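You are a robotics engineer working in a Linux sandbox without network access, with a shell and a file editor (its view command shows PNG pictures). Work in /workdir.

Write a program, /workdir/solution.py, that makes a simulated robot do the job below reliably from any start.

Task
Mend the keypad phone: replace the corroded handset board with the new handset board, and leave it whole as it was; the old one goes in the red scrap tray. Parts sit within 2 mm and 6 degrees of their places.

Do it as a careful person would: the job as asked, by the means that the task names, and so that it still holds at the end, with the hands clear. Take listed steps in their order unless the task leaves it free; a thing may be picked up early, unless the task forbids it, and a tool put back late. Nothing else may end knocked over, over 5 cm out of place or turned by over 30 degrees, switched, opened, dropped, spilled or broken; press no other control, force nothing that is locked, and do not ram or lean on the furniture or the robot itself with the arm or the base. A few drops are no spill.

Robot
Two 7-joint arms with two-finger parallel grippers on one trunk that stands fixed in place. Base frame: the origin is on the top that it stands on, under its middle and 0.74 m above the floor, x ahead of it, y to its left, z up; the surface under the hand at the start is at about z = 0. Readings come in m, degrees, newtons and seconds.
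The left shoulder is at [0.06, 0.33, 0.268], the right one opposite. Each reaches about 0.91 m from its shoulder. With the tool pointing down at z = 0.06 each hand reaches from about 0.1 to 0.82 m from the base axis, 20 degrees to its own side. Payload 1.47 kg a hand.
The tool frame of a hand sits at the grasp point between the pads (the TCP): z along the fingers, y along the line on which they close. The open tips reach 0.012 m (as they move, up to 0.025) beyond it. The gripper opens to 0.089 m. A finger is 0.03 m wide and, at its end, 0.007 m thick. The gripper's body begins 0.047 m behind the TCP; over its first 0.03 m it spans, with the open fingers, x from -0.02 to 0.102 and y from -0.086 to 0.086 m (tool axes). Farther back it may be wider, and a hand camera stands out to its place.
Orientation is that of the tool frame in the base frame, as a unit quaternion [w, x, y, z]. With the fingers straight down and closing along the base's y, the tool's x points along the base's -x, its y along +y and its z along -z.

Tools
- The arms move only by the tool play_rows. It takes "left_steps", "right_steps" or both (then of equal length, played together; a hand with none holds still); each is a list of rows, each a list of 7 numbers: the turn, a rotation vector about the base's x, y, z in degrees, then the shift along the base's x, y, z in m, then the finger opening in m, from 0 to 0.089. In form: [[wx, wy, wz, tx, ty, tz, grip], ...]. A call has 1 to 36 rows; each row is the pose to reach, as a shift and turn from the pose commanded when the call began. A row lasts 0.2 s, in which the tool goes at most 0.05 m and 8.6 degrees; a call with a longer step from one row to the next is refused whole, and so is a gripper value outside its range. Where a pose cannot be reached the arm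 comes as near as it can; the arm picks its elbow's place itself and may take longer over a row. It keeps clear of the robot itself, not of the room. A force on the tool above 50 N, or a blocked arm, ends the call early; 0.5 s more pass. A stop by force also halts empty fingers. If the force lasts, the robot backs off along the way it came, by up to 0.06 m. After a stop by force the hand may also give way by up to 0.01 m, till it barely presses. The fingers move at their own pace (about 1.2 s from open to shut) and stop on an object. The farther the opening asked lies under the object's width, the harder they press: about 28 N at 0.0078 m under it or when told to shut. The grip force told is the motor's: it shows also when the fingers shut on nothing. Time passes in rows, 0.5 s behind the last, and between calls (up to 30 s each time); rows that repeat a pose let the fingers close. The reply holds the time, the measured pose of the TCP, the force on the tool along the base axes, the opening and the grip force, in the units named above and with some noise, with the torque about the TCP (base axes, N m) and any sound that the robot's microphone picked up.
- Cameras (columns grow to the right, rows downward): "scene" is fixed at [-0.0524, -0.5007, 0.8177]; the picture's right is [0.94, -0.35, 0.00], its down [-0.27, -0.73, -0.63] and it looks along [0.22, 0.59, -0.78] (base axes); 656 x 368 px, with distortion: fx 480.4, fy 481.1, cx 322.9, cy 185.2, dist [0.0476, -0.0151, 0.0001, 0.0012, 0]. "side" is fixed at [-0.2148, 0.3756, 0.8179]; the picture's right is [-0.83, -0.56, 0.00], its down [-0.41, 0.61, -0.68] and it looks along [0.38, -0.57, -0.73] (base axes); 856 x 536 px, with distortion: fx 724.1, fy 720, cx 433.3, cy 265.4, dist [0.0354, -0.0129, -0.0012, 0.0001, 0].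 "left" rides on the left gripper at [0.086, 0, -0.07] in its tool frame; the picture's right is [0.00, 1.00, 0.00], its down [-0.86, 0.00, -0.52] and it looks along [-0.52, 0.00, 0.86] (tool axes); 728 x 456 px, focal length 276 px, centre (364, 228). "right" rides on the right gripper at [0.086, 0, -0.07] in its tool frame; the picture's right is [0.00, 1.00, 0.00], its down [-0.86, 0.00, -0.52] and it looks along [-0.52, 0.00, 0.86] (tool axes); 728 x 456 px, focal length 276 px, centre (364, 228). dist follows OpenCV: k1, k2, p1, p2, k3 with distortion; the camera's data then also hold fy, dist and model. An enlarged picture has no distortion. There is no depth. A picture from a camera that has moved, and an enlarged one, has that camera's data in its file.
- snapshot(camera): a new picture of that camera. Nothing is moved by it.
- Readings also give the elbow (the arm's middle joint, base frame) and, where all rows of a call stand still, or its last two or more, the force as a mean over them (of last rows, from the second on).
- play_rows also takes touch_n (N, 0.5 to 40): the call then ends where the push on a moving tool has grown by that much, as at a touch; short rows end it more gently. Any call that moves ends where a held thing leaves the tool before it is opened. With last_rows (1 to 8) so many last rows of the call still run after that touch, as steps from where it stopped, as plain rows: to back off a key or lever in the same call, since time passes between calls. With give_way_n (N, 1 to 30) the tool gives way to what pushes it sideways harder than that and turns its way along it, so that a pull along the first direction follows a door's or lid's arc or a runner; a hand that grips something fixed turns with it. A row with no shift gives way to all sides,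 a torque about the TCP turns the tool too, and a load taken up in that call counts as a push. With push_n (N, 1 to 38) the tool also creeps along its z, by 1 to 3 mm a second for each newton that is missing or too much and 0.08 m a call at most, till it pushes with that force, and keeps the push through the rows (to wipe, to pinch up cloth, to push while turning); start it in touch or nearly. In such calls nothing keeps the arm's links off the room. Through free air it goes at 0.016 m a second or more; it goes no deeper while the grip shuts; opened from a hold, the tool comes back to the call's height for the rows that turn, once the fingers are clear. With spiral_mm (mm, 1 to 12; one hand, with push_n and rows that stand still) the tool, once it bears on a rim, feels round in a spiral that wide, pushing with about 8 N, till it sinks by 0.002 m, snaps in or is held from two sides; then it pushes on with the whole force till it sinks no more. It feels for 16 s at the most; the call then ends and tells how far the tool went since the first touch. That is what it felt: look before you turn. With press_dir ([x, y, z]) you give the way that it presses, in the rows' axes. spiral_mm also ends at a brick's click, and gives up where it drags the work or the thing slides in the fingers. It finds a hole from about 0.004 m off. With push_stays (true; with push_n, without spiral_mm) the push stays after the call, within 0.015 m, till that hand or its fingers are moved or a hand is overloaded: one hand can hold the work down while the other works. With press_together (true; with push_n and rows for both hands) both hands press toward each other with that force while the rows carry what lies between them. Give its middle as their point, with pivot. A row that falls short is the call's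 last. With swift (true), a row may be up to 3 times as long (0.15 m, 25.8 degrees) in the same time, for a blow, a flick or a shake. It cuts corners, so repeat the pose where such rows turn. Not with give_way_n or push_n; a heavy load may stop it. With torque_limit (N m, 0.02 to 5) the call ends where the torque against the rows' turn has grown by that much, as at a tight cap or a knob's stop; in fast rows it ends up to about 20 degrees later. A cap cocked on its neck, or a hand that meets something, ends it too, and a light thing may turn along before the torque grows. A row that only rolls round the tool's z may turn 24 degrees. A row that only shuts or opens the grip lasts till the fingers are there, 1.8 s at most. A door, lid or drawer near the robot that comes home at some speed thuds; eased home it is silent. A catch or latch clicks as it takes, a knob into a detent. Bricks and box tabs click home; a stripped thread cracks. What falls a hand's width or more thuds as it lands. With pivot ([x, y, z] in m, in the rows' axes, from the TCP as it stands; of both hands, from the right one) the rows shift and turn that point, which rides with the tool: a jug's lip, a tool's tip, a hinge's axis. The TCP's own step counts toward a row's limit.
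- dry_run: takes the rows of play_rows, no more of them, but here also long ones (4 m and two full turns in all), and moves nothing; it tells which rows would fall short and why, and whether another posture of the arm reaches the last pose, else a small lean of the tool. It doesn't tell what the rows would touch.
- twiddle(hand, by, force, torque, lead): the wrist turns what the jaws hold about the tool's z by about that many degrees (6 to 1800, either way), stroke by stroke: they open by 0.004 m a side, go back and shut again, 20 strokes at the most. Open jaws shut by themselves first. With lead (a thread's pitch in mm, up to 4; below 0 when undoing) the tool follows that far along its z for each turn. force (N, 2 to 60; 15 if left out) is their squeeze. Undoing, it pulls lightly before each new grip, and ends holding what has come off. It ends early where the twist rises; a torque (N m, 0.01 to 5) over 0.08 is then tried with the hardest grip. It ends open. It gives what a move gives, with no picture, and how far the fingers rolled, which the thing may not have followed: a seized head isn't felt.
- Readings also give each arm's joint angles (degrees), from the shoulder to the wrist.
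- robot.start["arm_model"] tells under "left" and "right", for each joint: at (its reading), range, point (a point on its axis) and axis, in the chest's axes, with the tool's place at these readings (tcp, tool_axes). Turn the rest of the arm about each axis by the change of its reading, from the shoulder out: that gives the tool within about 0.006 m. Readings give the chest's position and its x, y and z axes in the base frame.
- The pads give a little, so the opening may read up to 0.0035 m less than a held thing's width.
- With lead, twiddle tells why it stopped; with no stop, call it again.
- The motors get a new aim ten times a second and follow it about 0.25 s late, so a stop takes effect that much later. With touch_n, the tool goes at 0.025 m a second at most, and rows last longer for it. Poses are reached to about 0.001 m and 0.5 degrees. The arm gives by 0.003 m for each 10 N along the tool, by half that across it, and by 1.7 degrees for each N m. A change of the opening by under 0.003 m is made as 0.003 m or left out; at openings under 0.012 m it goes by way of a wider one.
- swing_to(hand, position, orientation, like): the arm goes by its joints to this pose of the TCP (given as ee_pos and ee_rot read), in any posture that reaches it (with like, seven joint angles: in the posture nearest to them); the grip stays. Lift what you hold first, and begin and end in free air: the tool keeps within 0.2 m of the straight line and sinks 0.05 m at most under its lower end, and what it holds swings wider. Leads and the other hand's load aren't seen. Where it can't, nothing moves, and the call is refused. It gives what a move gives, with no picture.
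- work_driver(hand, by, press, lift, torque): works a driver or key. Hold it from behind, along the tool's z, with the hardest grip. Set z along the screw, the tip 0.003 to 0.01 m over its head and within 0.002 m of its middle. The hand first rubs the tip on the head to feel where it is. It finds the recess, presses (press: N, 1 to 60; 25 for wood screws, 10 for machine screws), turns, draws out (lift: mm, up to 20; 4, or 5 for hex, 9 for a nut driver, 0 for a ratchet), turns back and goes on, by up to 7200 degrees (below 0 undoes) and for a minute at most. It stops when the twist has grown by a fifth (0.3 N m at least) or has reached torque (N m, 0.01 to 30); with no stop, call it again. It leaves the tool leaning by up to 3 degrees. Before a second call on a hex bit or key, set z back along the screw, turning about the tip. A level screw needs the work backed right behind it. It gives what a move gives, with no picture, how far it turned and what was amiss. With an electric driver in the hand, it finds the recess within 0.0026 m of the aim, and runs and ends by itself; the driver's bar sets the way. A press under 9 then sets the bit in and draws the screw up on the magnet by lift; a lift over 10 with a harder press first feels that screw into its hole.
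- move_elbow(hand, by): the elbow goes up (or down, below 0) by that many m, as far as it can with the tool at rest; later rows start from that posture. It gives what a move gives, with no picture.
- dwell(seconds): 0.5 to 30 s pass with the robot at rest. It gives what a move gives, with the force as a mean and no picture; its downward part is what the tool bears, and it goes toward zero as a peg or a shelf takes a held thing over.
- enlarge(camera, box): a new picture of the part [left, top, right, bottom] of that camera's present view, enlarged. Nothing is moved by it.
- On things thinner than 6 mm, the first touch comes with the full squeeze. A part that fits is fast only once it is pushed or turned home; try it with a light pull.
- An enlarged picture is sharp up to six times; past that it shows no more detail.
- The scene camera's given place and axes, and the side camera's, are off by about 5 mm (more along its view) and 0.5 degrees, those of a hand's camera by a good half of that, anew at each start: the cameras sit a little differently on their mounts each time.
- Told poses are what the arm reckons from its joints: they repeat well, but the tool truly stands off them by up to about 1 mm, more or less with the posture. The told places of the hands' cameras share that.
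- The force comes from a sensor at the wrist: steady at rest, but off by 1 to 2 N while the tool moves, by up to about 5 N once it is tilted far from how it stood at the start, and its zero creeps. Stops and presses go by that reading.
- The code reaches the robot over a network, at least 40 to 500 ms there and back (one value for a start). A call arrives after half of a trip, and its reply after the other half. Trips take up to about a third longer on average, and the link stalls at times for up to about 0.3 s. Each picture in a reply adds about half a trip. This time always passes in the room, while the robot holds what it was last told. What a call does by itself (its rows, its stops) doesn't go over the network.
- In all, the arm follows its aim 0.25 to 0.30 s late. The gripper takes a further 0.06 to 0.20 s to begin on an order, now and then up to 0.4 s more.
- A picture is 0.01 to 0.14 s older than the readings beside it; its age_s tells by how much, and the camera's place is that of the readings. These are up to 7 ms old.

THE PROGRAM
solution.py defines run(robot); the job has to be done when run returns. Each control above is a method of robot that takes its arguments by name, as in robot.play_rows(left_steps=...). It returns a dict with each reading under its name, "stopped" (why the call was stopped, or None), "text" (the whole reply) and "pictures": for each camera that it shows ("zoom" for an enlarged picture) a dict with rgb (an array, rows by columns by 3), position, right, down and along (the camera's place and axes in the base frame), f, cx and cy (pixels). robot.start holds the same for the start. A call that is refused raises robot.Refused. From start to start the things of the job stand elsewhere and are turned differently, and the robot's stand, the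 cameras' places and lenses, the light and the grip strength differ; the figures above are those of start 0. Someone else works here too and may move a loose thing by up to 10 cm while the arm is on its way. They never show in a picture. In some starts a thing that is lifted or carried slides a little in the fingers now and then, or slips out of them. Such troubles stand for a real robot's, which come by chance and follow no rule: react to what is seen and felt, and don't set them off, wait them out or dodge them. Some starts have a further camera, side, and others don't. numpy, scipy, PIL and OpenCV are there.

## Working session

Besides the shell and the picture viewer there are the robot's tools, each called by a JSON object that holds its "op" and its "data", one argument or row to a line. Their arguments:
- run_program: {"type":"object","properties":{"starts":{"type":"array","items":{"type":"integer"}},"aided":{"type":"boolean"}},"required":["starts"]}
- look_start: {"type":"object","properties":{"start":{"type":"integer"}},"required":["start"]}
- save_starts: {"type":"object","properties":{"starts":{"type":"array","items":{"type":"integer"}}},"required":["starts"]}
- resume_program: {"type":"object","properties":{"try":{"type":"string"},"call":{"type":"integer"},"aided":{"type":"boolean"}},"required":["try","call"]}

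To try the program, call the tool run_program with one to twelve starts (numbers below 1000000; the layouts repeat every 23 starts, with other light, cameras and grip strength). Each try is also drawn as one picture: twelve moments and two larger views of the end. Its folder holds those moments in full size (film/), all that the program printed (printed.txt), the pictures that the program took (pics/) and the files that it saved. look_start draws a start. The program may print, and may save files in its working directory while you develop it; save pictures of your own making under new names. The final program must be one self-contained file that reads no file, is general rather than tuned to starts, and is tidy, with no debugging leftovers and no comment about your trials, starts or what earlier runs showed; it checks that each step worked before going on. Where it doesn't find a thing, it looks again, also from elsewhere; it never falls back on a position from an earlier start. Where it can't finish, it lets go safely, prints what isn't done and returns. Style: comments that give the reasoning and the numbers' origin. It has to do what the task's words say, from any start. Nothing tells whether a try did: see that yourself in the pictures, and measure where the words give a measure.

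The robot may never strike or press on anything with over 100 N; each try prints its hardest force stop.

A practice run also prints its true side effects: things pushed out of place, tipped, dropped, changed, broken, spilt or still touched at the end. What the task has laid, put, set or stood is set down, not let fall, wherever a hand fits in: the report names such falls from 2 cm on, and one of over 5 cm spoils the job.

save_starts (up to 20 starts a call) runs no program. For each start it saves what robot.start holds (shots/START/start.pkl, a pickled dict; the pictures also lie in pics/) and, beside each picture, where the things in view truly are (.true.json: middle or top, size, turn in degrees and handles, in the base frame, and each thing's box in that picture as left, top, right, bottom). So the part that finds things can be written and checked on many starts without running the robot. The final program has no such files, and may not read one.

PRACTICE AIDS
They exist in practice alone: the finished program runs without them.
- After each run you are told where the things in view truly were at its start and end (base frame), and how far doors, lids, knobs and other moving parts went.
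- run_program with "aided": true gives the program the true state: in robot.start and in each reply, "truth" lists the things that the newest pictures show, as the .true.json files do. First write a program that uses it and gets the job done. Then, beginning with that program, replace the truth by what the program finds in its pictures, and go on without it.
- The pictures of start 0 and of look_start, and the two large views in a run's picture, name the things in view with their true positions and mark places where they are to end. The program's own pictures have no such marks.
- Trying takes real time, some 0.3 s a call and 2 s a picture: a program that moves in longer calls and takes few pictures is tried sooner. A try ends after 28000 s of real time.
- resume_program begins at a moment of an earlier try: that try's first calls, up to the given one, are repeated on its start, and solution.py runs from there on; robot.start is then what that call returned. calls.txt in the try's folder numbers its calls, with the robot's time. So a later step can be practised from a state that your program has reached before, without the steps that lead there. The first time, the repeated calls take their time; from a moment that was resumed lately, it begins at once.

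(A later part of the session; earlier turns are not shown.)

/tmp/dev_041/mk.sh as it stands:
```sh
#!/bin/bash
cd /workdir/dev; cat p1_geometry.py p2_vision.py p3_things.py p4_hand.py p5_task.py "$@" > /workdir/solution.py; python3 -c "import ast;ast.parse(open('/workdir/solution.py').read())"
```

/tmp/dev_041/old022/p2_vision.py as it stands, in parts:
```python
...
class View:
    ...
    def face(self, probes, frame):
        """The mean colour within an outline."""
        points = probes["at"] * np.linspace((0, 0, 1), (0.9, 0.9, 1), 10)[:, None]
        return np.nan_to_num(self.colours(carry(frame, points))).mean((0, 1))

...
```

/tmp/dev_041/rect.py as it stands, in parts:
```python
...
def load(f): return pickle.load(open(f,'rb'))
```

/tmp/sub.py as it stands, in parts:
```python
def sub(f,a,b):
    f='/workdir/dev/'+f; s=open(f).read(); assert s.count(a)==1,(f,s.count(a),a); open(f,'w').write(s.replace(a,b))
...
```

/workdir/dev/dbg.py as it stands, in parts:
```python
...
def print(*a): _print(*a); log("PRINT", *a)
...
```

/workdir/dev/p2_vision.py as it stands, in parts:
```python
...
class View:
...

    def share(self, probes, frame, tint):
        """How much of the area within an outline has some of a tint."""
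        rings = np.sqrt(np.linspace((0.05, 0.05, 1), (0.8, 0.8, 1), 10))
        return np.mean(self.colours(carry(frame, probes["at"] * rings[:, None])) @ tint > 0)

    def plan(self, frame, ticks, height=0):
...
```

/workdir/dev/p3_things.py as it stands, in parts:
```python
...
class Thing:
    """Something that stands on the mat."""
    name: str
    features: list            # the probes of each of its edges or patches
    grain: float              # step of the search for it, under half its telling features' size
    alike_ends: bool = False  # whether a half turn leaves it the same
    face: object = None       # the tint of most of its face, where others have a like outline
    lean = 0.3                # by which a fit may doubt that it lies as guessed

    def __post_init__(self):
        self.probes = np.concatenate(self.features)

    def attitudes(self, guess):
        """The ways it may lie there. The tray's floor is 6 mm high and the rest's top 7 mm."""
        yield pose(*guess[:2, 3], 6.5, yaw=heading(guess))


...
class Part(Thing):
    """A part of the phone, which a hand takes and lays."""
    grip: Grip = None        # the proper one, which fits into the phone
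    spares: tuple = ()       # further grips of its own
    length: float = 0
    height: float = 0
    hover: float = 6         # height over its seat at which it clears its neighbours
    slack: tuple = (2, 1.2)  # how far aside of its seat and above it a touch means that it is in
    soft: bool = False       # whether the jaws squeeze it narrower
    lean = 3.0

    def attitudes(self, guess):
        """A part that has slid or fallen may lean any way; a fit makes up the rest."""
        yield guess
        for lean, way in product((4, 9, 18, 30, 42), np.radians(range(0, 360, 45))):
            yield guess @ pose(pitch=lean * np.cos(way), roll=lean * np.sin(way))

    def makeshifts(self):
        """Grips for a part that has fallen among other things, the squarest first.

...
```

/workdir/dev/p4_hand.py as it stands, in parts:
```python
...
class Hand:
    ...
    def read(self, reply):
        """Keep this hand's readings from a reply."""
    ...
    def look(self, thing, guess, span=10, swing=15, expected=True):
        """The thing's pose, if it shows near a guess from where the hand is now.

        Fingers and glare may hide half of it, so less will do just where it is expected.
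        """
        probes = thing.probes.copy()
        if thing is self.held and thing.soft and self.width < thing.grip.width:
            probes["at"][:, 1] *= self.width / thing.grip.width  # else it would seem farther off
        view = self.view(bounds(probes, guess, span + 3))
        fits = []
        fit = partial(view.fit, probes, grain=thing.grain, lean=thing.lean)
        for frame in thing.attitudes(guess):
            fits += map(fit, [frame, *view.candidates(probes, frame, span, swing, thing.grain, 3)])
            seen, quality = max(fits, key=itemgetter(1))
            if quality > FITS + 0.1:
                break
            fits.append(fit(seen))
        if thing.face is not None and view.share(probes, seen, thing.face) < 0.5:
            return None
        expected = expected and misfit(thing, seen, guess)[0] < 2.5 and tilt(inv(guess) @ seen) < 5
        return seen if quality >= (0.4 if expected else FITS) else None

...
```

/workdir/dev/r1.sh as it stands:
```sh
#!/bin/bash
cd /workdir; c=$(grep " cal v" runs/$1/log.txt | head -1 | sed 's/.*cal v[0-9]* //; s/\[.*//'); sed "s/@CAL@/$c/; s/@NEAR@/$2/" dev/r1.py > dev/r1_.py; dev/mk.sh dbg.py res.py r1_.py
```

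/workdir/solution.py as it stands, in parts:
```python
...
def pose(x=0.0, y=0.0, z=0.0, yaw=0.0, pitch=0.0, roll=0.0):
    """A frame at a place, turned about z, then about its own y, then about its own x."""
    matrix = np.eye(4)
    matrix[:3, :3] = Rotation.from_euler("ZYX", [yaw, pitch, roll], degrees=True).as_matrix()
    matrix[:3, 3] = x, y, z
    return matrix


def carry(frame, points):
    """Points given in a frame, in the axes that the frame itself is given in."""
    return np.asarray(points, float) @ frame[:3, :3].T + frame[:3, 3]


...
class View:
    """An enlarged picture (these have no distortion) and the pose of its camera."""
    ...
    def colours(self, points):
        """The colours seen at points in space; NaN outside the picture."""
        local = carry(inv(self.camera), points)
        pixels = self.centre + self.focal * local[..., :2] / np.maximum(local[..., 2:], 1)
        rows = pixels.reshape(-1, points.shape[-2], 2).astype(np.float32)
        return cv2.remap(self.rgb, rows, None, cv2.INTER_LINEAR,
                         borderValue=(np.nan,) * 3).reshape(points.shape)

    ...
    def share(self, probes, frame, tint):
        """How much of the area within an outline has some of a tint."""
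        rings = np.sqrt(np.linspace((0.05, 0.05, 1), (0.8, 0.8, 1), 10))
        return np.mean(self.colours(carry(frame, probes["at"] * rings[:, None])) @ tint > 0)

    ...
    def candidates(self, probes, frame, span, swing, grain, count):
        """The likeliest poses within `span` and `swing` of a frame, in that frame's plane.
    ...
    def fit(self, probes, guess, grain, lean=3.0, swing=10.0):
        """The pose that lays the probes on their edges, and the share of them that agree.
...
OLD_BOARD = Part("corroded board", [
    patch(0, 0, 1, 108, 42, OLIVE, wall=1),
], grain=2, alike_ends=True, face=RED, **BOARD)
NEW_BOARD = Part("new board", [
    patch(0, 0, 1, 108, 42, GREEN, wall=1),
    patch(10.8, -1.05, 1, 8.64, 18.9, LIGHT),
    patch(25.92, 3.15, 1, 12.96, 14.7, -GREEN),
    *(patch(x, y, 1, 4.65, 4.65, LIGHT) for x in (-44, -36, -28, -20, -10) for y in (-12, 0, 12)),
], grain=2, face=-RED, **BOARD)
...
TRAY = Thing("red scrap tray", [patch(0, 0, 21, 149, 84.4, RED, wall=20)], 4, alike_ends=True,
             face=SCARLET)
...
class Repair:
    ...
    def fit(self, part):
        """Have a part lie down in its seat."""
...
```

```bash
cd /workdir; cat > /tmp/face.py <<'E'
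import sys, re, glob, pickle, numpy as np, cv2
sys.path.insert(0,'/workdir')
from solution import *
TH={t.name:t for t in (OLD_BOARD,NEW_BOARD,TRAY)}
rings = np.sqrt(np.linspace((0.05, 0.05, 1), (0.8, 0.8, 1), 10))
rows=[]
for f in sorted(glob.glob('runs/0[234]*/log.txt')):
    d=f[:-8]
    if int(d[5:8])<27: continue
    for l in open(f):
        m=re.match(r'\s+look (v\d+) (corroded board|new board|red scrap tray) (None|\((.*)\)) q ([\d.]+)',l)
        if not m: continue
        if m[3]=='None':
            if float(m[5])>=.4: print('NONE',d,l.strip())
            continue
        try: p,e=pickle.load(open(f'{d}/{m[1]}.pkl','rb'))
        except Exception: continue
        p['rgb']=cv2.imread(f'{d}/{m[1]}.jpg')[...,::-1].copy(); v=View(p,e)
        T=TH[m[2]]; seen=pose(*map(float,m[4].replace('|',' ').split()))
        c=v.colours(carry(seen,T.features[0]['at']*rings[:,None])).reshape(-1,3)
        rows.append((m[2],d,m[1],float(m[5]),v.share(T.probes,seen,T.face),c))
pickle.dump(rows,open('/tmp/face.pkl','wb'))
for n,T in TH.items():
    R=[r for r in rows if r[0]==n]; print(n,len(R))
    for r in sorted(R,key=lambda r:r[4])[:8]:
        t=r[5]@T.face; print('  ',r[1],r[2],'q',r[3],'share %.2f'%r[4],'pct',np.nanpercentile(t,[5,25,50,75,95]).round(0))
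E
python3 /tmp/face.py | cut -c1-150
```

```text
NONE runs/027_start0 look v241 corroded board None q 1.0 4
NONE runs/027_start0 look v243 corroded board None q 1.0 4
NONE runs/027_start2 look v240 corroded board None q 1.0 4
NONE runs/027_start2 look v242 corroded board None q 1.0 4
NONE runs/027_start2 look v244 corroded board None q 1.0 4
NONE runs/027_start2 look v246 corroded board None q 1.0 4
NONE runs/027_start2 look v250 corroded board None q 1.0 4
NONE runs/027_start2 look v252 corroded board None q 1.0 4
NONE runs/027_start2 look v254 corroded board None q 1.0 4
NONE runs/027_start2 look v256 corroded board None q 1.0 4
NONE runs/027_start3 look v338 corroded board None q 1.0 4
NONE runs/027_start3 look v340 corroded board None q 1.0 4
NONE runs/027_start3 look v342 corroded board None q 1.0 4
NONE runs/027_start3 look v344 corroded board None q 1.0 4
NONE runs/027_start3 look v348 corroded board None q 1.0 4
NONE runs/027_start3 look v350 corroded board None q 0.97 4
NONE runs/027_start3 look v352 corroded board None q 1.0 4
NONE runs/027_start3 look v354 corroded board None q 1.0 4
NONE runs/027_start3 look v358 corroded board None q 1.0 4
NONE runs/027_start3 look v360 corroded board None q 1.0 4
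NONE runs/027_start3 look v362 corroded board None q 1.0 4
NONE runs/027_start3 look v364 corroded board None q 1.0 4
NONE runs/027_start3 look v429 red scrap tray None q 0.5 3
NONE runs/027_start4 look v359 corroded board None q 1.0 4
NONE runs/027_start4 look v361 corroded board None q 1.0 4
NONE runs/027_start4 look v363 corroded board None q 0.97 4
NONE runs/027_start4 look v365 corroded board None q 1.0 4
NONE runs/027_start4 look v369 corroded board None q 1.0 4
NONE runs/027_start4 look v371 corroded board None q 1.0 4
NONE runs/027_start4 look v373 corroded board None q 1.0 4
NONE runs/027_start4 look v375 corroded board None q 1.0 4
NONE runs/027_start4 look v379 corroded board None q 1.0 4
NONE runs/027_start4 look v381 corroded board None q 1.0 4
NONE runs/027_start4 look v383 corroded board None q 1.0 4
NONE runs/027_start4 look v385 corroded board None q 1.0 4
NONE runs/027_start5 look v399 new board None q 0.61 205
NONE runs/027_start5 look v403 new board None q 0.65 205
NONE runs/027_start5 look v405 new board None q 0.64 205
NONE runs/027_start6 look v362 corroded board None q 1.0 4
NONE runs/027_start6 look v364 corroded board None q 1.0 4
NONE runs/027_start7 look v331 corroded board None q 1.0 4
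NONE runs/027_start7 look v333 corroded board None q 1.0 4
NONE runs/027_start7 look v365 new board None q 0.65 205
NONE runs/027_start7 look v367 new board None q 0.65 205
corroded board 424
   runs/029_start26 v126 q 0.83 share 0.62 pct [-17.  -6.   6.  13.  18.]
   runs/029_start26 v120 q 0.94 share 0.62 pct [-19.  -6.   5.  11.  19.]
   runs/029_start26 v117 q 0.94 share 0.63 pct [-17.  -7.   6.  12.  17.]
   runs/029_start26 v124 q 0.81 share 0.63 pct [-19.  -6.   5.  11.  19.]
   runs/029_start26 v136 q 0.97 share 0.65 pct [-17.  -6.   8.  16.  22.]
   runs/028_start19 v130 q 0.81 share 0.68 pct [-12.  -2.   8.  14.  18.]
   runs/045_start64 v146 q 0.83 share 0.69 pct [-10.  -2.   8.  15.  18.]
   runs/042_start49 v131 q 0.83 share 0.69 pct [-11.  -2.   9.  16.  21.]
new board 759
   runs/027_start5 v418 q 0.62 share 0.20 pct [-27. -22. -16.  -4.   6.]
   runs/027_start5 v390 q 0.66 share 0.20 pct [-29. -25. -17.  -5.   6.]
   runs/027_start5 v392 q 0.63 share 0.20 pct [-27. -22. -16.  -5.   6.]
   runs/027_start5 v432 q 0.58 share 0.20 pct [-26. -21. -15.  -5.   6.]
   runs/027_start5 v414 q 0.54 share 0.20 pct [-25. -19. -13.  -5.   4.]
   runs/027_start5 v422 q 0.59 share 0.20 pct [-25. -20. -15.  -5.   5.]
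   runs/027_start5 v428 q 0.61 share 0.20 pct [-26. -22. -16.  -5.   6.]
   runs/027_start5 v409 q 0.64 share 0.20 pct [-28. -24. -17.  -5.   6.]
red scrap tray 214
   runs/029_start26 v134 q 0.8 share 0.64 pct [-43. -15.  36.  50.  64.]
   runs/045_start64 v154 q 1.0 share 0.67 pct [-34.  -6.  36.  46.  56.]
   runs/042_start49 v139 q 0.93 share 0.68 pct [-32.  -6.  38.  52.  62.]
   runs/028_start19 v138 q 0.78 share 0.69 pct [-28.  -6.  34.  44.  55.]
   runs/030_start40 v139 q 1.0 share 0.69 pct [-36.  -5.  45.  59.  68.]
   runs/045_start57 v158 q 1.0 share 0.71 pct [-37.  -5.  50.  62.  71.]
   runs/042_start47 v141 q 1.0 share 0.71 pct [-44.  -4.  53.  64.  76.]
   runs/028_start16 v137 q 0.78 share 0.72 pct [-32.  -2.  38.  48.  55.]
```

```bash
cd /workdir; cat > /tmp/face2.py <<'E'
import sys, json, pickle, numpy as np, cv2
sys.path.insert(0,'/workdir')
from solution import *
rows=pickle.load(open('/tmp/face.pkl','rb'))
rings = np.sqrt(np.linspace((0.05, 0.05, 1), (0.8, 0.8, 1), 10))
def pic(f):
    d=json.load(open(f+'.json')); d['rgb']=cv2.imread(f+'.png')[...,::-1].copy(); return d
for n in (191,204):
    v=View(pic(f'runs/046_start78/pics/{n}_zoom'),np.eye(4)); T=NEW_BOARD; g=pose(74,-140,14,-11)
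    seen,q=max((v.fit(T.probes,c,2) for c in [g,*v.candidates(T.probes,g,10,15,2,3)]),key=itemgetter(1))
    rows.append(('new board','046_78',n,q,0,v.colours(carry(seen,T.features[0]['at']*rings[:,None])).reshape(-1,3)))
def ratio(c,mode):
    c=c[~np.isnan(c).any(1)]
    if mode=='all': k=c
    elif mode=='dark': k=c[c.sum(1)<=np.median(c.sum(1))]
    elif mode=='darkG': k=c[c[:,1]<=np.median(c[:,1])]
    elif mode=='darkB': k=c[c[:,2]<=np.median(c[:,2])]
    elif mode=='min': k=c[c.min(1)<=np.median(c.min(1))]
    return np.median(k[:,0]/np.maximum(k[:,1],1))
for mode in ('all','dark','darkG','darkB','min'):
    print(mode)
    for n in ('corroded board','new board','red scrap tray'):
        R=[(ratio(r[5],mode),r[1],r[2]) for r in rows if r[0]==n and not (r[1].endswith(('027_start5','027_start7')) and n=='new board' and r[3]<.7)]
        R.sort(); print('  ',n,np.percentile([r[0] for r in R],[0,1,5,50,95,99,100]).round(2),R[0][1:],R[-1][1:])
E
python3 /tmp/face2.py
```

```text
all
   corroded board [1.06 1.09 1.15 1.2  1.29 1.33 1.35] ('runs/029_start26', 'v124') ('runs/027_start6', 'v388')
   new board [0.43 0.47 0.51 0.72 0.93 1.   1.03] ('runs/042_start49', 'v197') ('runs/045_start63', 'v278')
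   red scrap tray [2.12 2.2  2.27 2.56 2.78 2.84 2.89] ('runs/045_start64', 'v154') ('runs/045_start58', 'v126')
dark
   corroded board [1.11 1.16 1.21 1.28 1.38 1.41 1.47] ('runs/029_start26', 'v126') ('runs/035_start6', 'v321')
   new board [0.43 0.46 0.5  0.58 0.91 1.   1.03] ('runs/042_start49', 'v197') ('runs/029_start28', 'v236')
   red scrap tray [2.23 2.31 2.35 2.57 2.8  2.87 2.91] ('runs/045_start64', 'v154') ('runs/045_start58', 'v126')
darkG
   corroded board [1.13 1.19 1.23 1.31 1.41 1.45 1.51] ('runs/029_start26', 'v124') ('runs/027_start6', 'v388')
   new board [0.44 0.48 0.51 0.61 0.92 1.02 1.04] ('runs/042_start49', 'v197') ('runs/045_start63', 'v278')
   red scrap tray [2.36 2.37 2.47 2.64 2.86 2.94 3.03] ('runs/029_start26', 'v134') ('runs/045_start58', 'v126')
darkB
   corroded board [1.14 1.19 1.24 1.31 1.41 1.45 1.51] ('runs/029_start26', 'v124') ('runs/027_start6', 'v388')
   new board [0.43 0.47 0.5  0.58 0.91 1.   1.04] ('runs/042_start49', 'v174') ('runs/029_start28', 'v236')
   red scrap tray [2.3  2.35 2.42 2.63 2.86 2.96 3.04] ('runs/029_start26', 'v134') ('runs/045_start58', 'v126')
min
   corroded board [1.14 1.19 1.24 1.31 1.41 1.45 1.51] ('runs/029_start26', 'v124') ('runs/027_start6', 'v388')
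   new board [0.4  0.44 0.48 0.57 0.9  1.   1.03] ('runs/042_start49', 'v174') ('runs/029_start28', 'v236')
   red scrap tray [2.3  2.36 2.43 2.63 2.86 2.96 3.04] ('runs/029_start26', 'v134') ('runs/045_start58', 'v126')
```

```bash
cd /workdir; cat >> /tmp/face2.py <<'E'
print()
import collections
R=[r for r in rows if r[0]=='new board' and not (r[1].endswith(('027_start5','027_start7')) and r[3]<.7)]
for r in R[-2:]: print(r[1:4],[round(float(ratio(r[5],m)),2) for m in ('all','dark','min')])
for lo,hi in ((0,.75),(.75,.85),(.85,.95),(.95,1.01)):
    A=[ratio(r[5],'dark') for r in R if lo<=r[3]<hi]; print(lo,hi,len(A),np.percentile(A,[0,5,50,95,100]).round(2))
B=sorted([(round(float(ratio(r[5],'dark')),2),r[1],r[2],r[3],round(float(r[4]),2)) for r in R if r[3]>.8],reverse=True)[:12]
for b in B: print(b)
print(np.sort([r[4] for r in R if r[3]>.8])[:20].round(2))
E
python3 /tmp/face2.py | tail -21
```

```text
('046_78', 191, np.float64(0.8793103448275862)) [1.0, 0.91, 0.91]
('046_78', 204, np.float64(0.9137931034482759)) [0.99, 0.86, 0.86]
0 0.75 5 [0.88 0.89 0.91 1.   1.  ]
0.75 0.85 67 [0.59 0.63 0.91 1.02 1.03]
0.85 0.95 397 [0.44 0.5  0.58 0.77 0.91]
0.95 1.01 282 [0.43 0.48 0.56 0.68 0.77]
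(1.03, 'runs/029_start28', 'v236', 0.81, 0.56)
(1.02, 'runs/030_start33', 'v226', 0.81, 0.56)
(1.0, 'runs/030_start32', 'v276', 0.81, 0.65)
(0.98, 'runs/035_start6', 'v439', 0.81, 0.69)
(0.97, 'runs/042_start51', 'v235', 0.81, 0.73)
(0.96, 'runs/045_start58', 'v232', 0.81, 0.76)
(0.93, 'runs/042_start53', 'v357', 0.81, 0.94)
(0.92, 'runs/045_start59', 'v243', 0.81, 0.79)
(0.92, 'runs/030_start40', 'v232', 0.81, 0.89)
(0.92, 'runs/030_start38', 'v222', 0.81, 0.92)
(0.91, 'runs/045_start56', 'v253', 0.81, 0.95)
(0.91, '046_78', 191, np.float64(0.8793103448275862), 0.0)
[0.   0.   0.56 0.56 0.6  0.63 0.65 0.67 0.67 0.68 0.68 0.69 0.69 0.69
 0.72 0.73 0.73 0.74 0.74 0.74]
```

```bash
cd /workdir; sed -i "s|    elif mode=='min':|    elif mode=='sat': s=np.ptp(c,axis=1); k=c[s>=np.median(s)]\n    elif mode=='rsat': s=np.ptp(c,axis=1)/c.max(1); k=c[s>=np.median(s)]\n    elif mode=='min':|; s|for mode in ('all','dark','darkG','darkB','min')|for mode in ('sat','rsat')|; s|for m in ('all','dark','min')|for m in ('sat','rsat')|" /tmp/face2.py; python3 /tmp/face2.py | head -11
```

```text
sat
   corroded board [1.13 1.2  1.25 1.31 1.4  1.46 1.51] ('runs/029_start26', 'v124') ('runs/027_start6', 'v388')
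   new board [0.38 0.42 0.44 0.56 0.76 0.82 0.94] ('runs/042_start49', 'v197') ('046_78', 191)
   red scrap tray [2.29 2.39 2.43 2.62 2.8  2.87 2.91] ('runs/029_start26', 'v134') ('runs/045_start58', 'v126')
rsat
   corroded board [1.17 1.2  1.28 1.33 1.42 1.48 1.51] ('runs/029_start26', 'v124') ('runs/027_start6', 'v388')
   new board [0.38 0.42 0.44 0.56 0.76 0.82 0.91] ('runs/042_start49', 'v197') ('046_78', 191)
   red scrap tray [2.38 2.44 2.53 2.73 2.98 3.06 3.13] ('runs/029_start26', 'v134') ('runs/045_start58', 'v126')

('046_78', 191, np.float64(0.8793103448275862)) [0.94, 0.91]
('046_78', 204, np.float64(0.9137931034482759)) [0.87, 0.86]
```

```bash
cd /workdir; cat >> /tmp/face2.py <<'E'
print('-----')
TH={t.name:t for t in (OLD_BOARD,NEW_BOARD,TRAY)}
for k in (.1,.15,.2,.3):
    for n,T in TH.items():
        R=[(float(np.nanmean(np.clip(r[5]@T.face/(k*np.maximum(r[5].max(1),1)),-1,1))),r[1],r[2]) for r in rows if r[0]==n and not (r[1].endswith(('027_start5','027_start7')) and n=='new board' and r[3]<.7)]
        R.sort(); print(k,n,np.percentile([r[0] for r in R],[0,1,5,50,100]).round(2),R[0][1:])
E
python3 /tmp/face2.py | sed -n '/-----/,$p'
```

```text
-----
0.1 corroded board [0.24 0.33 0.52 0.65 0.9 ] ('runs/029_start26', 'v126')
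0.1 new board [0.06 0.21 0.45 0.76 0.98] ('runs/045_start63', 'v278')
0.1 red scrap tray [0.3  0.38 0.44 1.   1.  ] ('runs/029_start26', 'v134')
0.15 corroded board [0.23 0.32 0.5  0.62 0.86] ('runs/029_start26', 'v124')
0.15 new board [0.13 0.22 0.42 0.72 0.95] ('runs/045_start63', 'v278')
0.15 red scrap tray [0.32 0.39 0.45 1.   1.  ] ('runs/029_start26', 'v134')
0.2 corroded board [0.19 0.29 0.47 0.59 0.81] ('runs/029_start26', 'v124')
0.2 new board [0.16 0.23 0.39 0.69 0.91] ('runs/045_start63', 'v278')
0.2 red scrap tray [0.34 0.41 0.46 1.   1.  ] ('runs/029_start26', 'v134')
0.3 corroded board [0.13 0.2  0.35 0.46 0.72] ('runs/029_start26', 'v126')
0.3 new board [0.15 0.22 0.35 0.65 0.87] ('046_78', 191)
0.3 red scrap tray [0.38 0.44 0.48 1.   1.  ] ('runs/029_start26', 'v134')
```

```bash
cd /workdir; cat > /tmp/face3.py <<'E'
exec(open('/tmp/face2.py').read().split("def ratio")[0])
from scipy.optimize import brentq
def cross(c,k):
    c=c[~np.isnan(c).any(1)]
    return brentq(lambda r: np.mean(np.clip((c[:,0]-r*c[:,1])/(k*np.maximum(c.max(1),1)),-1,1)),.05,6)
def wcross(c,p):
    c=c[~np.isnan(c).any(1)]; w=(np.ptp(c,axis=1)/c.max(1))**p
    return brentq(lambda r: np.average(np.sign(c[:,0]-r*c[:,1]),weights=w),.05,6)
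for name,fn in [('soft %.1f'%k,partial(cross,k=k)) for k in (.2,.3,.5)]+[('weighted %d'%p,partial(wcross,p=p)) for p in (1,2)]:
    print(name)
    for n in ('corroded board','new board','red scrap tray'):
        R=[(fn(r[5]),r[1],r[2]) for r in rows if r[0]==n and not (r[1].endswith(('027_start5','027_start7')) and n=='new board' and r[3]<.7)]
        R.sort(); print('  ',n,np.percentile([r[0] for r in R],[0,1,5,50,95,99,100]).round(2),R[0][1:],R[-1][1:])
E
python3 /tmp/face3.py
```

```text
soft 0.2
   corroded board [1.05 1.07 1.13 1.17 1.25 1.29 1.32] ('runs/029_start26', 'v124') ('runs/027_start6', 'v388')
   new board [0.49 0.53 0.56 0.73 0.89 0.93 0.96] ('runs/042_start49', 'v174') ('046_78', 191)
   red scrap tray [2.01 2.09 2.14 2.59 2.82 2.87 2.92] ('runs/045_start64', 'v154') ('runs/045_start58', 'v126')
soft 0.3
   corroded board [1.04 1.07 1.12 1.17 1.24 1.28 1.31] ('runs/029_start26', 'v126') ('runs/027_start6', 'v388')
   new board [0.53 0.57 0.59 0.74 0.87 0.91 0.95] ('runs/042_start49', 'v174') ('046_78', 191)
   red scrap tray [1.91 1.99 2.05 2.62 2.86 2.91 2.96] ('runs/045_start64', 'v154') ('runs/045_start58', 'v126')
soft 0.5
   corroded board [1.04 1.07 1.12 1.16 1.24 1.28 1.31] ('runs/029_start26', 'v126') ('runs/027_start6', 'v388')
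   new board [0.55 0.59 0.61 0.74 0.87 0.9  0.95] ('runs/042_start49', 'v174') ('046_78', 191)
   red scrap tray [1.75 1.84 1.88 2.65 2.89 2.95 2.99] ('runs/029_start26', 'v134') ('runs/045_start58', 'v126')
weighted 1
   corroded board [1.12 1.16 1.21 1.26 1.34 1.38 1.41] ('runs/029_start26', 'v124') ('runs/027_start6', 'v388')
   new board [0.4  0.43 0.46 0.57 0.75 0.8  0.94] ('runs/042_start49', 'v174') ('046_78', 191)
   red scrap tray [2.25 2.31 2.37 2.58 2.79 2.86 2.9 ] ('runs/029_start26', 'v134') ('runs/045_start58', 'v126')
weighted 2
   corroded board [1.16 1.19 1.25 1.3  1.37 1.41 1.44] ('runs/029_start26', 'v120') ('runs/035_start6', 'v321')
   new board [0.39 0.42 0.45 0.54 0.64 0.71 0.83] ('runs/042_start49', 'v174') ('046_78', 191)
   red scrap tray [2.33 2.38 2.43 2.62 2.81 2.88 2.92] ('runs/029_start26', 'v134') ('runs/045_start58', 'v126')
```

```bash
cd /workdir/dev; python3 - <<'E'
exec(open('/tmp/sub.py').read())
sub('p2_vision.py','''    def share(self, probes, frame, tint):
        """How much of the area within an outline has some of a tint."""
        rings = np.sqrt(np.linspace((0.05, 0.05, 1), (0.8, 0.8, 1), 10))
        return np.mean(self.colours(carry(frame, probes["at"] * rings[:, None])) @ tint > 0)
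''','''    def share(self, probes, frame, tint, glossy):
        """How much of the area within an outline has some of a tint.

        Glare turns a glossy face grey, so there each point counts by the strength of its colour.
        """
        rings = np.sqrt(np.linspace((0.05, 0.05, 1), (0.8, 0.8, 1), 10))
        colours = np.nan_to_num(self.colours(carry(frame, probes["at"] * rings[:, None])))
        strength = np.ptp(colours, axis=-1) / (colours.max(-1) + 1)
        return np.average(colours @ tint > 0, weights=strength ** 2 + 1e-9 if glossy else None)
''')
sub('p3_things.py','''    lean = 0.3                # by which a fit may doubt that it lies as guessed
''','''    lean = 0.3                # by which a fit may doubt that it lies as guessed
    glossy = False
''')
sub('p3_things.py','''    lean = 3.0
''','''    lean = 3.0
    glossy = True
''')
sub('p4_hand.py','view.share(probes, seen, thing.face) < 0.5','view.share(probes, seen, thing.face, thing.glossy) < 0.5')
E
cd ..; dev/mk.sh; awk 'length>100' solution.py
cat > /tmp/face4.py <<'E'
import sys, re, glob, json, pickle, numpy as np, cv2
sys.path.insert(0,'/workdir')
from solution import *
TH={t.name:t for t in (OLD_BOARD,NEW_BOARD,TRAY)}
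R={}
def add(T,v,seen,tag):
    R.setdefault(T.name,[]).append((round(float(v.share(T.probes,seen,T.face,T.glossy)),2),tag))
    if T is not TRAY:
        O=OLD_BOARD if T is NEW_BOARD else NEW_BOARD
        R.setdefault(T.name+' taken for the other',[]).append((round(float(v.share(O.probes,seen,O.face,O.glossy)),2),tag))
for f in sorted(glob.glob('runs/0[234]*/log.txt')):
    d=f[:-8]
    if int(d[5:8])<28: continue
    for l in open(f):
        m=re.match(r'\s+look (v\d+) (corroded board|new board|red scrap tray) (\((.*)\)) q ([\d.]+)',l)
        if not m: continue
        try: p,e=pickle.load(open(f'{d}/{m[1]}.pkl','rb'))
        except Exception: continue
        p['rgb']=cv2.imread(f'{d}/{m[1]}.jpg')[...,::-1].copy()
        add(TH[m[2]],View(p,e),pose(*map(float,m[4].replace('|',' ').split())),d[5:]+m[1])
def pic(f):
    d=json.load(open(f+'.json')); d['rgb']=cv2.imread(f+'.png')[...,::-1].copy(); return d
for n in (191,204):
    v=View(pic(f'runs/046_start78/pics/{n}_zoom'),np.eye(4)); T=NEW_BOARD; g=pose(74,-140,14,-11)
    add(T,v,max((v.fit(T.probes,c,2) for c in [g,*v.candidates(T.probes,g,10,15,2,3)]),key=itemgetter(1))[0],'78_%d'%n)
for k,r in R.items(): r.sort(); print(k,len(r),r[:3],r[-3:])
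E
python3 /tmp/face4.py
```

```text
red scrap tray 180 [(0.64, '029_start26v134'), (0.67, '045_start64v154'), (0.68, '042_start49v139')] [(1.0, '045_start65v135'), (1.0, '045_start66v131'), (1.0, '045_start66v133')]
corroded board 339 [(0.8, '029_start26v126'), (0.81, '029_start26v120'), (0.81, '029_start26v124')] [(0.98, '042_start44v131'), (0.98, '042_start44v143'), (0.99, '035_start6v321')]
corroded board taken for the other 339 [(0.02, '035_start6v297'), (0.02, '035_start6v309'), (0.02, '035_start6v321')] [(0.23, '029_start26v124'), (0.23, '029_start26v126'), (0.24, '029_start26v120')]
new board 653 [(0.58, '78_191'), (0.68, '78_204'), (0.73, '031_start34v225')] [(1.0, '045_start65v227'), (1.0, '045_start65v235'), (1.0, '045_start66v188')]
new board taken for the other 653 [(0.0, '028_start15v143'), (0.0, '028_start15v145'), (0.0, '028_start15v151')] [(0.28, '035_start8v289'), (0.3, '045_start61v233'), (0.31, '045_start63v278')]
```

{"op": "save_starts", "data": {
  "starts": [100,101,102,103,104,105,106,107,108,109,110,111,112,113,114,115,116,117,118,119]
}}

```text
shots/100: start.pkl, pics/000_scene.true.json, pics/000_right.true.json, pics/000_left.true.json, pics/000_side.true.json
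shots/101: start.pkl, pics/000_scene.true.json, pics/000_right.true.json, pics/000_left.true.json, pics/000_side.true.json
shots/102: start.pkl, pics/000_scene.true.json, pics/000_right.true.json, pics/000_left.true.json, pics/000_side.true.json
shots/103: start.pkl, pics/000_scene.true.json, pics/000_right.true.json, pics/000_left.true.json, pics/000_side.true.json
shots/104: start.pkl, pics/000_scene.true.json, pics/000_right.true.json, pics/000_left.true.json, pics/000_side.true.json
shots/105: start.pkl, pics/000_scene.true.json, pics/000_right.true.json, pics/000_left.true.json, pics/000_side.true.json
shots/106: start.pkl, pics/000_scene.true.json, pics/000_right.true.json, pics/000_left.true.json, pics/000_side.true.json
shots/107: start.pkl, pics/000_scene.true.json, pics/000_right.true.json, pics/000_left.true.json, pics/000_side.true.json
shots/108: start.pkl, pics/000_scene.true.json, pics/000_right.true.json, pics/000_left.true.json, pics/000_side.true.json
shots/109: start.pkl, pics/000_scene.true.json, pics/000_right.true.json, pics/000_left.true.json, pics/000_side.true.json
shots/110: start.pkl, pics/000_scene.true.json, pics/000_right.true.json, pics/000_left.true.json, pics/000_side.true.json
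shots/111: start.pkl, pics/000_scene.true.json, pics/000_right.true.json, pics/000_left.true.json, pics/000_side.true.json
shots/112: start.pkl, pics/000_scene.true.json, pics/000_right.true.json, pics/000_left.true.json, pics/000_side.true.json
shots/113: start.pkl, pics/000_scene.true.json, pics/000_right.true.json, pics/000_left.true.json, pics/000_side.true.json
shots/114: start.pkl, pics/000_scene.true.json, pics/000_right.true.json, pics/000_left.true.json, pics/000_side.true.json
shots/115: start.pkl, pics/000_scene.true.json, pics/000_right.true.json, pics/000_left.true.json, pics/000_side.true.json
shots/116: start.pkl, pics/000_scene.true.json, pics/000_right.true.json, pics/000_left.true.json, pics/000_side.true.json
shots/117: start.pkl, pics/000_scene.true.json, pics/000_right.true.json, pics/000_left.true.json, pics/000_side.true.json
shots/118: start.pkl, pics/000_scene.true.json, pics/000_right.true.json, pics/000_left.true.json, pics/000_side.true.json
shots/119: start.pkl, pics/000_scene.true.json, pics/000_right.true.json, pics/000_left.true.json, pics/000_side.true.json
```

{"op": "save_starts", "data": {
  "starts": [120,121,122,123,124,125,126,127,128,129,130,131,132,133,134,135,136,137,138,139]
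}}

```text
shots/120: start.pkl, pics/000_scene.true.json, pics/000_right.true.json, pics/000_left.true.json, pics/000_side.true.json
shots/121: start.pkl, pics/000_scene.true.json, pics/000_right.true.json, pics/000_left.true.json, pics/000_side.true.json
shots/122: start.pkl, pics/000_scene.true.json, pics/000_right.true.json, pics/000_left.true.json, pics/000_side.true.json
shots/123: start.pkl, pics/000_scene.true.json, pics/000_right.true.json, pics/000_left.true.json, pics/000_side.true.json
shots/124: start.pkl, pics/000_scene.true.json, pics/000_right.true.json, pics/000_left.true.json, pics/000_side.true.json
shots/125: start.pkl, pics/000_scene.true.json, pics/000_right.true.json, pics/000_left.true.json, pics/000_side.true.json
shots/126: start.pkl, pics/000_scene.true.json, pics/000_right.true.json, pics/000_left.true.json, pics/000_side.true.json
shots/127: start.pkl, pics/000_scene.true.json, pics/000_right.true.json, pics/000_left.true.json, pics/000_side.true.json
shots/128: start.pkl, pics/000_scene.true.json, pics/000_right.true.json, pics/000_left.true.json, pics/000_side.true.json
shots/129: start.pkl, pics/000_scene.true.json, pics/000_right.true.json, pics/000_left.true.json, pics/000_side.true.json
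shots/130: start.pkl, pics/000_scene.true.json, pics/000_right.true.json, pics/000_left.true.json, pics/000_side.true.json
shots/131: start.pkl, pics/000_scene.true.json, pics/000_right.true.json, pics/000_left.true.json, pics/000_side.true.json
shots/132: start.pkl, pics/000_scene.true.json, pics/000_right.true.json, pics/000_left.true.json, pics/000_side.true.json
shots/133: start.pkl, pics/000_scene.true.json, pics/000_right.true.json, pics/000_left.true.json, pics/000_side.true.json
shots/134: start.pkl, pics/000_scene.true.json, pics/000_right.true.json, pics/000_left.true.json, pics/000_side.true.json
shots/135: start.pkl, pics/000_scene.true.json, pics/000_right.true.json, pics/000_left.true.json, pics/000_side.true.json
shots/136: start.pkl, pics/000_scene.true.json, pics/000_right.true.json, pics/000_left.true.json, pics/000_side.true.json
shots/137: start.pkl, pics/000_scene.true.json, pics/000_right.true.json, pics/000_left.true.json, pics/000_side.true.json
shots/138: start.pkl, pics/000_scene.true.json, pics/000_right.true.json, pics/000_left.true.json, pics/000_side.true.json
shots/139: start.pkl, pics/000_scene.true.json, pics/000_right.true.json, pics/000_left.true.json, pics/000_side.true.json
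```

{"op": "save_starts", "data": {
  "starts": [140,141,142,143,144,145,146,147,148,149,150,151,152,153,154,155,156,157,158,159]
}}

```text
shots/140: start.pkl, pics/000_scene.true.json, pics/000_right.true.json, pics/000_left.true.json, pics/000_side.true.json
shots/141: start.pkl, pics/000_scene.true.json, pics/000_right.true.json, pics/000_left.true.json, pics/000_side.true.json
shots/142: start.pkl, pics/000_scene.true.json, pics/000_right.true.json, pics/000_left.true.json, pics/000_side.true.json
shots/143: start.pkl, pics/000_scene.true.json, pics/000_right.true.json, pics/000_left.true.json, pics/000_side.true.json
shots/144: start.pkl, pics/000_scene.true.json, pics/000_right.true.json, pics/000_left.true.json, pics/000_side.true.json
shots/145: start.pkl, pics/000_scene.true.json, pics/000_right.true.json, pics/000_left.true.json, pics/000_side.true.json
shots/146: start.pkl, pics/000_scene.true.json, pics/000_right.true.json, pics/000_left.true.json, pics/000_side.true.json
shots/147: start.pkl, pics/000_scene.true.json, pics/000_right.true.json, pics/000_left.true.json, pics/000_side.true.json
shots/148: start.pkl, pics/000_scene.true.json, pics/000_right.true.json, pics/000_left.true.json, pics/000_side.true.json
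shots/149: start.pkl, pics/000_scene.true.json, pics/000_right.true.json, pics/000_left.true.json, pics/000_side.true.json
shots/150: start.pkl, pics/000_scene.true.json, pics/000_right.true.json, pics/000_left.true.json, pics/000_side.true.json
shots/151: start.pkl, pics/000_scene.true.json, pics/000_right.true.json, pics/000_left.true.json, pics/000_side.true.json
shots/152: start.pkl, pics/000_scene.true.json, pics/000_right.true.json, pics/000_left.true.json, pics/000_side.true.json
shots/153: start.pkl, pics/000_scene.true.json, pics/000_right.true.json, pics/000_left.true.json, pics/000_side.true.json
shots/154: start.pkl, pics/000_scene.true.json, pics/000_right.true.json, pics/000_left.true.json, pics/000_side.true.json
shots/155: start.pkl, pics/000_scene.true.json, pics/000_right.true.json, pics/000_left.true.json, pics/000_side.true.json
shots/156: start.pkl, pics/000_scene.true.json, pics/000_right.true.json, pics/000_left.true.json, pics/000_side.true.json
shots/157: start.pkl, pics/000_scene.true.json, pics/000_right.true.json, pics/000_left.true.json, pics/000_side.true.json
shots/158: start.pkl, pics/000_scene.true.json, pics/000_right.true.json, pics/000_left.true.json, pics/000_side.true.json
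shots/159: start.pkl, pics/000_scene.true.json, pics/000_right.true.json, pics/000_left.true.json, pics/000_side.true.json
```

{"op": "save_starts", "data": {
  "starts": [160,161,162,163,164,165,166,167,168,169,170,171,172,173,174,175,176,177,178,179]
}}

```text
shots/160: start.pkl, pics/000_scene.true.json, pics/000_right.true.json, pics/000_left.true.json, pics/000_side.true.json
shots/161: start.pkl, pics/000_scene.true.json, pics/000_right.true.json, pics/000_left.true.json, pics/000_side.true.json
shots/162: start.pkl, pics/000_scene.true.json, pics/000_right.true.json, pics/000_left.true.json, pics/000_side.true.json
shots/163: start.pkl, pics/000_scene.true.json, pics/000_right.true.json, pics/000_left.true.json, pics/000_side.true.json
shots/164: start.pkl, pics/000_scene.true.json, pics/000_right.true.json, pics/000_left.true.json, pics/000_side.true.json
shots/165: start.pkl, pics/000_scene.true.json, pics/000_right.true.json, pics/000_left.true.json, pics/000_side.true.json
shots/166: start.pkl, pics/000_scene.true.json, pics/000_right.true.json, pics/000_left.true.json, pics/000_side.true.json
shots/167: start.pkl, pics/000_scene.true.json, pics/000_right.true.json, pics/000_left.true.json, pics/000_side.true.json
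shots/168: start.pkl, pics/000_scene.true.json, pics/000_right.true.json, pics/000_left.true.json, pics/000_side.true.json
shots/169: start.pkl, pics/000_scene.true.json, pics/000_right.true.json, pics/000_left.true.json, pics/000_side.true.json
shots/170: start.pkl, pics/000_scene.true.json, pics/000_right.true.json, pics/000_left.true.json, pics/000_side.true.json
shots/171: start.pkl, pics/000_scene.true.json, pics/000_right.true.json, pics/000_left.true.json, pics/000_side.true.json
shots/172: start.pkl, pics/000_scene.true.json, pics/000_right.true.json, pics/000_left.true.json, pics/000_side.true.json
shots/173: start.pkl, pics/000_scene.true.json, pics/000_right.true.json, pics/000_left.true.json, pics/000_side.true.json
shots/174: start.pkl, pics/000_scene.true.json, pics/000_right.true.json, pics/000_left.true.json, pics/000_side.true.json
shots/175: start.pkl, pics/000_scene.true.json, pics/000_right.true.json, pics/000_left.true.json, pics/000_side.true.json
shots/176: start.pkl, pics/000_scene.true.json, pics/000_right.true.json, pics/000_left.true.json, pics/000_side.true.json
shots/177: start.pkl, pics/000_scene.true.json, pics/000_right.true.json, pics/000_left.true.json, pics/000_side.true.json
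shots/178: start.pkl, pics/000_scene.true.json, pics/000_right.true.json, pics/000_left.true.json, pics/000_side.true.json
shots/179: start.pkl, pics/000_scene.true.json, pics/000_right.true.json, pics/000_left.true.json, pics/000_side.true.json
```

{"op": "save_starts", "data": {
  "starts": [180,181,182,183,184,185,186,187,188,189,190,191,192,193,194,195,196,197,198,199]
}}

```text
shots/180: start.pkl, pics/000_scene.true.json, pics/000_right.true.json, pics/000_left.true.json, pics/000_side.true.json
shots/181: start.pkl, pics/000_scene.true.json, pics/000_right.true.json, pics/000_left.true.json, pics/000_side.true.json
shots/182: start.pkl, pics/000_scene.true.json, pics/000_right.true.json, pics/000_left.true.json, pics/000_side.true.json
shots/183: start.pkl, pics/000_scene.true.json, pics/000_right.true.json, pics/000_left.true.json, pics/000_side.true.json
shots/184: start.pkl, pics/000_scene.true.json, pics/000_right.true.json, pics/000_left.true.json, pics/000_side.true.json
shots/185: start.pkl, pics/000_scene.true.json, pics/000_right.true.json, pics/000_left.true.json, pics/000_side.true.json
shots/186: start.pkl, pics/000_scene.true.json, pics/000_right.true.json, pics/000_left.true.json, pics/000_side.true.json
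shots/187: start.pkl, pics/000_scene.true.json, pics/000_right.true.json, pics/000_left.true.json, pics/000_side.true.json
shots/188: start.pkl, pics/000_scene.true.json, pics/000_right.true.json, pics/000_left.true.json, pics/000_side.true.json
shots/189: start.pkl, pics/000_scene.true.json, pics/000_right.true.json, pics/000_left.true.json, pics/000_side.true.json
shots/190: start.pkl, pics/000_scene.true.json, pics/000_right.true.json, pics/000_left.true.json, pics/000_side.true.json
shots/191: start.pkl, pics/000_scene.true.json, pics/000_right.true.json, pics/000_left.true.json, pics/000_side.true.json
shots/192: start.pkl, pics/000_scene.true.json, pics/000_right.true.json, pics/000_left.true.json, pics/000_side.true.json
shots/193: start.pkl, pics/000_scene.true.json, pics/000_right.true.json, pics/000_left.true.json, pics/000_side.true.json
shots/194: start.pkl, pics/000_scene.true.json, pics/000_right.true.json, pics/000_left.true.json, pics/000_side.true.json
shots/195: start.pkl, pics/000_scene.true.json, pics/000_right.true.json, pics/000_left.true.json, pics/000_side.true.json
shots/196: start.pkl, pics/000_scene.true.json, pics/000_right.true.json, pics/000_left.true.json, pics/000_side.true.json
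shots/197: start.pkl, pics/000_scene.true.json, pics/000_right.true.json, pics/000_left.true.json, pics/000_side.true.json
shots/198: start.pkl, pics/000_scene.true.json, pics/000_right.true.json, pics/000_left.true.json, pics/000_side.true.json
shots/199: start.pkl, pics/000_scene.true.json, pics/000_right.true.json, pics/000_left.true.json, pics/000_side.true.json
```

{"op": "save_starts", "data": {
  "starts": [200,201,202,203,204,205,206,207,208,209,210,211,212,213,214,215,216,217,218,219]
}}

```text
shots/200: start.pkl, pics/000_scene.true.json, pics/000_right.true.json, pics/000_left.true.json, pics/000_side.true.json
shots/201: start.pkl, pics/000_scene.true.json, pics/000_right.true.json, pics/000_left.true.json, pics/000_side.true.json
shots/202: start.pkl, pics/000_scene.true.json, pics/000_right.true.json, pics/000_left.true.json, pics/000_side.true.json
shots/203: start.pkl, pics/000_scene.true.json, pics/000_right.true.json, pics/000_left.true.json, pics/000_side.true.json
shots/204: start.pkl, pics/000_scene.true.json, pics/000_right.true.json, pics/000_left.true.json, pics/000_side.true.json
shots/205: start.pkl, pics/000_scene.true.json, pics/000_right.true.json, pics/000_left.true.json, pics/000_side.true.json
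shots/206: start.pkl, pics/000_scene.true.json, pics/000_right.true.json, pics/000_left.true.json, pics/000_side.true.json
shots/207: start.pkl, pics/000_scene.true.json, pics/000_right.true.json, pics/000_left.true.json, pics/000_side.true.json
shots/208: start.pkl, pics/000_scene.true.json, pics/000_right.true.json, pics/000_left.true.json, pics/000_side.true.json
shots/209: start.pkl, pics/000_scene.true.json, pics/000_right.true.json, pics/000_left.true.json, pics/000_side.true.json
shots/210: start.pkl, pics/000_scene.true.json, pics/000_right.true.json, pics/000_left.true.json, pics/000_side.true.json
shots/211: start.pkl, pics/000_scene.true.json, pics/000_right.true.json, pics/000_left.true.json, pics/000_side.true.json
shots/212: start.pkl, pics/000_scene.true.json, pics/000_right.true.json, pics/000_left.true.json, pics/000_side.true.json
shots/213: start.pkl, pics/000_scene.true.json, pics/000_right.true.json, pics/000_left.true.json, pics/000_side.true.json
shots/214: start.pkl, pics/000_scene.true.json, pics/000_right.true.json, pics/000_left.true.json, pics/000_side.true.json
shots/215: start.pkl, pics/000_scene.true.json, pics/000_right.true.json, pics/000_left.true.json, pics/000_side.true.json
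shots/216: start.pkl, pics/000_scene.true.json, pics/000_right.true.json, pics/000_left.true.json, pics/000_side.true.json
shots/217: start.pkl, pics/000_scene.true.json, pics/000_right.true.json, pics/000_left.true.json, pics/000_side.true.json
shots/218: start.pkl, pics/000_scene.true.json, pics/000_right.true.json, pics/000_left.true.json, pics/000_side.true.json
shots/219: start.pkl, pics/000_scene.true.json, pics/000_right.true.json, pics/000_left.true.json, pics/000_side.true.json
```

{"op": "save_starts", "data": {
  "starts": [220,221,222,223,224,225,226,227,228,229,230,231,232,233,234,235,236,237,238,239]
}}

```text
shots/220: start.pkl, pics/000_scene.true.json, pics/000_right.true.json, pics/000_left.true.json, pics/000_side.true.json
shots/221: start.pkl, pics/000_scene.true.json, pics/000_right.true.json, pics/000_left.true.json, pics/000_side.true.json
shots/222: start.pkl, pics/000_scene.true.json, pics/000_right.true.json, pics/000_left.true.json, pics/000_side.true.json
shots/223: start.pkl, pics/000_scene.true.json, pics/000_right.true.json, pics/000_left.true.json, pics/000_side.true.json
shots/224: start.pkl, pics/000_scene.true.json, pics/000_right.true.json, pics/000_left.true.json, pics/000_side.true.json
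shots/225: start.pkl, pics/000_scene.true.json, pics/000_right.true.json, pics/000_left.true.json, pics/000_side.true.json
shots/226: start.pkl, pics/000_scene.true.json, pics/000_right.true.json, pics/000_left.true.json, pics/000_side.true.json
shots/227: start.pkl, pics/000_scene.true.json, pics/000_right.true.json, pics/000_left.true.json, pics/000_side.true.json
shots/228: start.pkl, pics/000_scene.true.json, pics/000_right.true.json, pics/000_left.true.json, pics/000_side.true.json
shots/229: start.pkl, pics/000_scene.true.json, pics/000_right.true.json, pics/000_left.true.json, pics/000_side.true.json
shots/230: start.pkl, pics/000_scene.true.json, pics/000_right.true.json, pics/000_left.true.json, pics/000_side.true.json
shots/231: start.pkl, pics/000_scene.true.json, pics/000_right.true.json, pics/000_left.true.json, pics/000_side.true.json
shots/232: start.pkl, pics/000_scene.true.json, pics/000_right.true.json, pics/000_left.true.json, pics/000_side.true.json
shots/233: start.pkl, pics/000_scene.true.json, pics/000_right.true.json, pics/000_left.true.json, pics/000_side.true.json
shots/234: start.pkl, pics/000_scene.true.json, pics/000_right.true.json, pics/000_left.true.json, pics/000_side.true.json
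shots/235: start.pkl, pics/000_scene.true.json, pics/000_right.true.json, pics/000_left.true.json, pics/000_side.true.json
shots/236: start.pkl, pics/000_scene.true.json, pics/000_right.true.json, pics/000_left.true.json, pics/000_side.true.json
shots/237: start.pkl, pics/000_scene.true.json, pics/000_right.true.json, pics/000_left.true.json, pics/000_side.true.json
shots/238: start.pkl, pics/000_scene.true.json, pics/000_right.true.json, pics/000_left.true.json, pics/000_side.true.json
shots/239: start.pkl, pics/000_scene.true.json, pics/000_right.true.json, pics/000_left.true.json, pics/000_side.true.json
```

{"op": "save_starts", "data": {
  "starts": [240,241,242,243,244,245,246,247,248,249,250,251,252,253,254,255,256,257,258,259]
}}

```text
shots/240: start.pkl, pics/000_scene.true.json, pics/000_right.true.json, pics/000_left.true.json, pics/000_side.true.json
shots/241: start.pkl, pics/000_scene.true.json, pics/000_right.true.json, pics/000_left.true.json, pics/000_side.true.json
shots/242: start.pkl, pics/000_scene.true.json, pics/000_right.true.json, pics/000_left.true.json, pics/000_side.true.json
shots/243: start.pkl, pics/000_scene.true.json, pics/000_right.true.json, pics/000_left.true.json, pics/000_side.true.json
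shots/244: start.pkl, pics/000_scene.true.json, pics/000_right.true.json, pics/000_left.true.json, pics/000_side.true.json
shots/245: start.pkl, pics/000_scene.true.json, pics/000_right.true.json, pics/000_left.true.json, pics/000_side.true.json
shots/246: start.pkl, pics/000_scene.true.json, pics/000_right.true.json, pics/000_left.true.json, pics/000_side.true.json
shots/247: start.pkl, pics/000_scene.true.json, pics/000_right.true.json, pics/000_left.true.json, pics/000_side.true.json
shots/248: start.pkl, pics/000_scene.true.json, pics/000_right.true.json, pics/000_left.true.json, pics/000_side.true.json
shots/249: start.pkl, pics/000_scene.true.json, pics/000_right.true.json, pics/000_left.true.json, pics/000_side.true.json
shots/250: start.pkl, pics/000_scene.true.json, pics/000_right.true.json, pics/000_left.true.json, pics/000_side.true.json
shots/251: start.pkl, pics/000_scene.true.json, pics/000_right.true.json, pics/000_left.true.json, pics/000_side.true.json
shots/252: start.pkl, pics/000_scene.true.json, pics/000_right.true.json, pics/000_left.true.json, pics/000_side.true.json
shots/253: start.pkl, pics/000_scene.true.json, pics/000_right.true.json, pics/000_left.true.json, pics/000_side.true.json
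shots/254: start.pkl, pics/000_scene.true.json, pics/000_right.true.json, pics/000_left.true.json, pics/000_side.true.json
shots/255: start.pkl, pics/000_scene.true.json, pics/000_right.true.json, pics/000_left.true.json, pics/000_side.true.json
shots/256: start.pkl, pics/000_scene.true.json, pics/000_right.true.json, pics/000_left.true.json, pics/000_side.true.json
shots/257: start.pkl, pics/000_scene.true.json, pics/000_right.true.json, pics/000_left.true.json, pics/000_side.true.json
shots/258: start.pkl, pics/000_scene.true.json, pics/000_right.true.json, pics/000_left.true.json, pics/000_side.true.json
shots/259: start.pkl, pics/000_scene.true.json, pics/000_right.true.json, pics/000_left.true.json, pics/000_side.true.json
```

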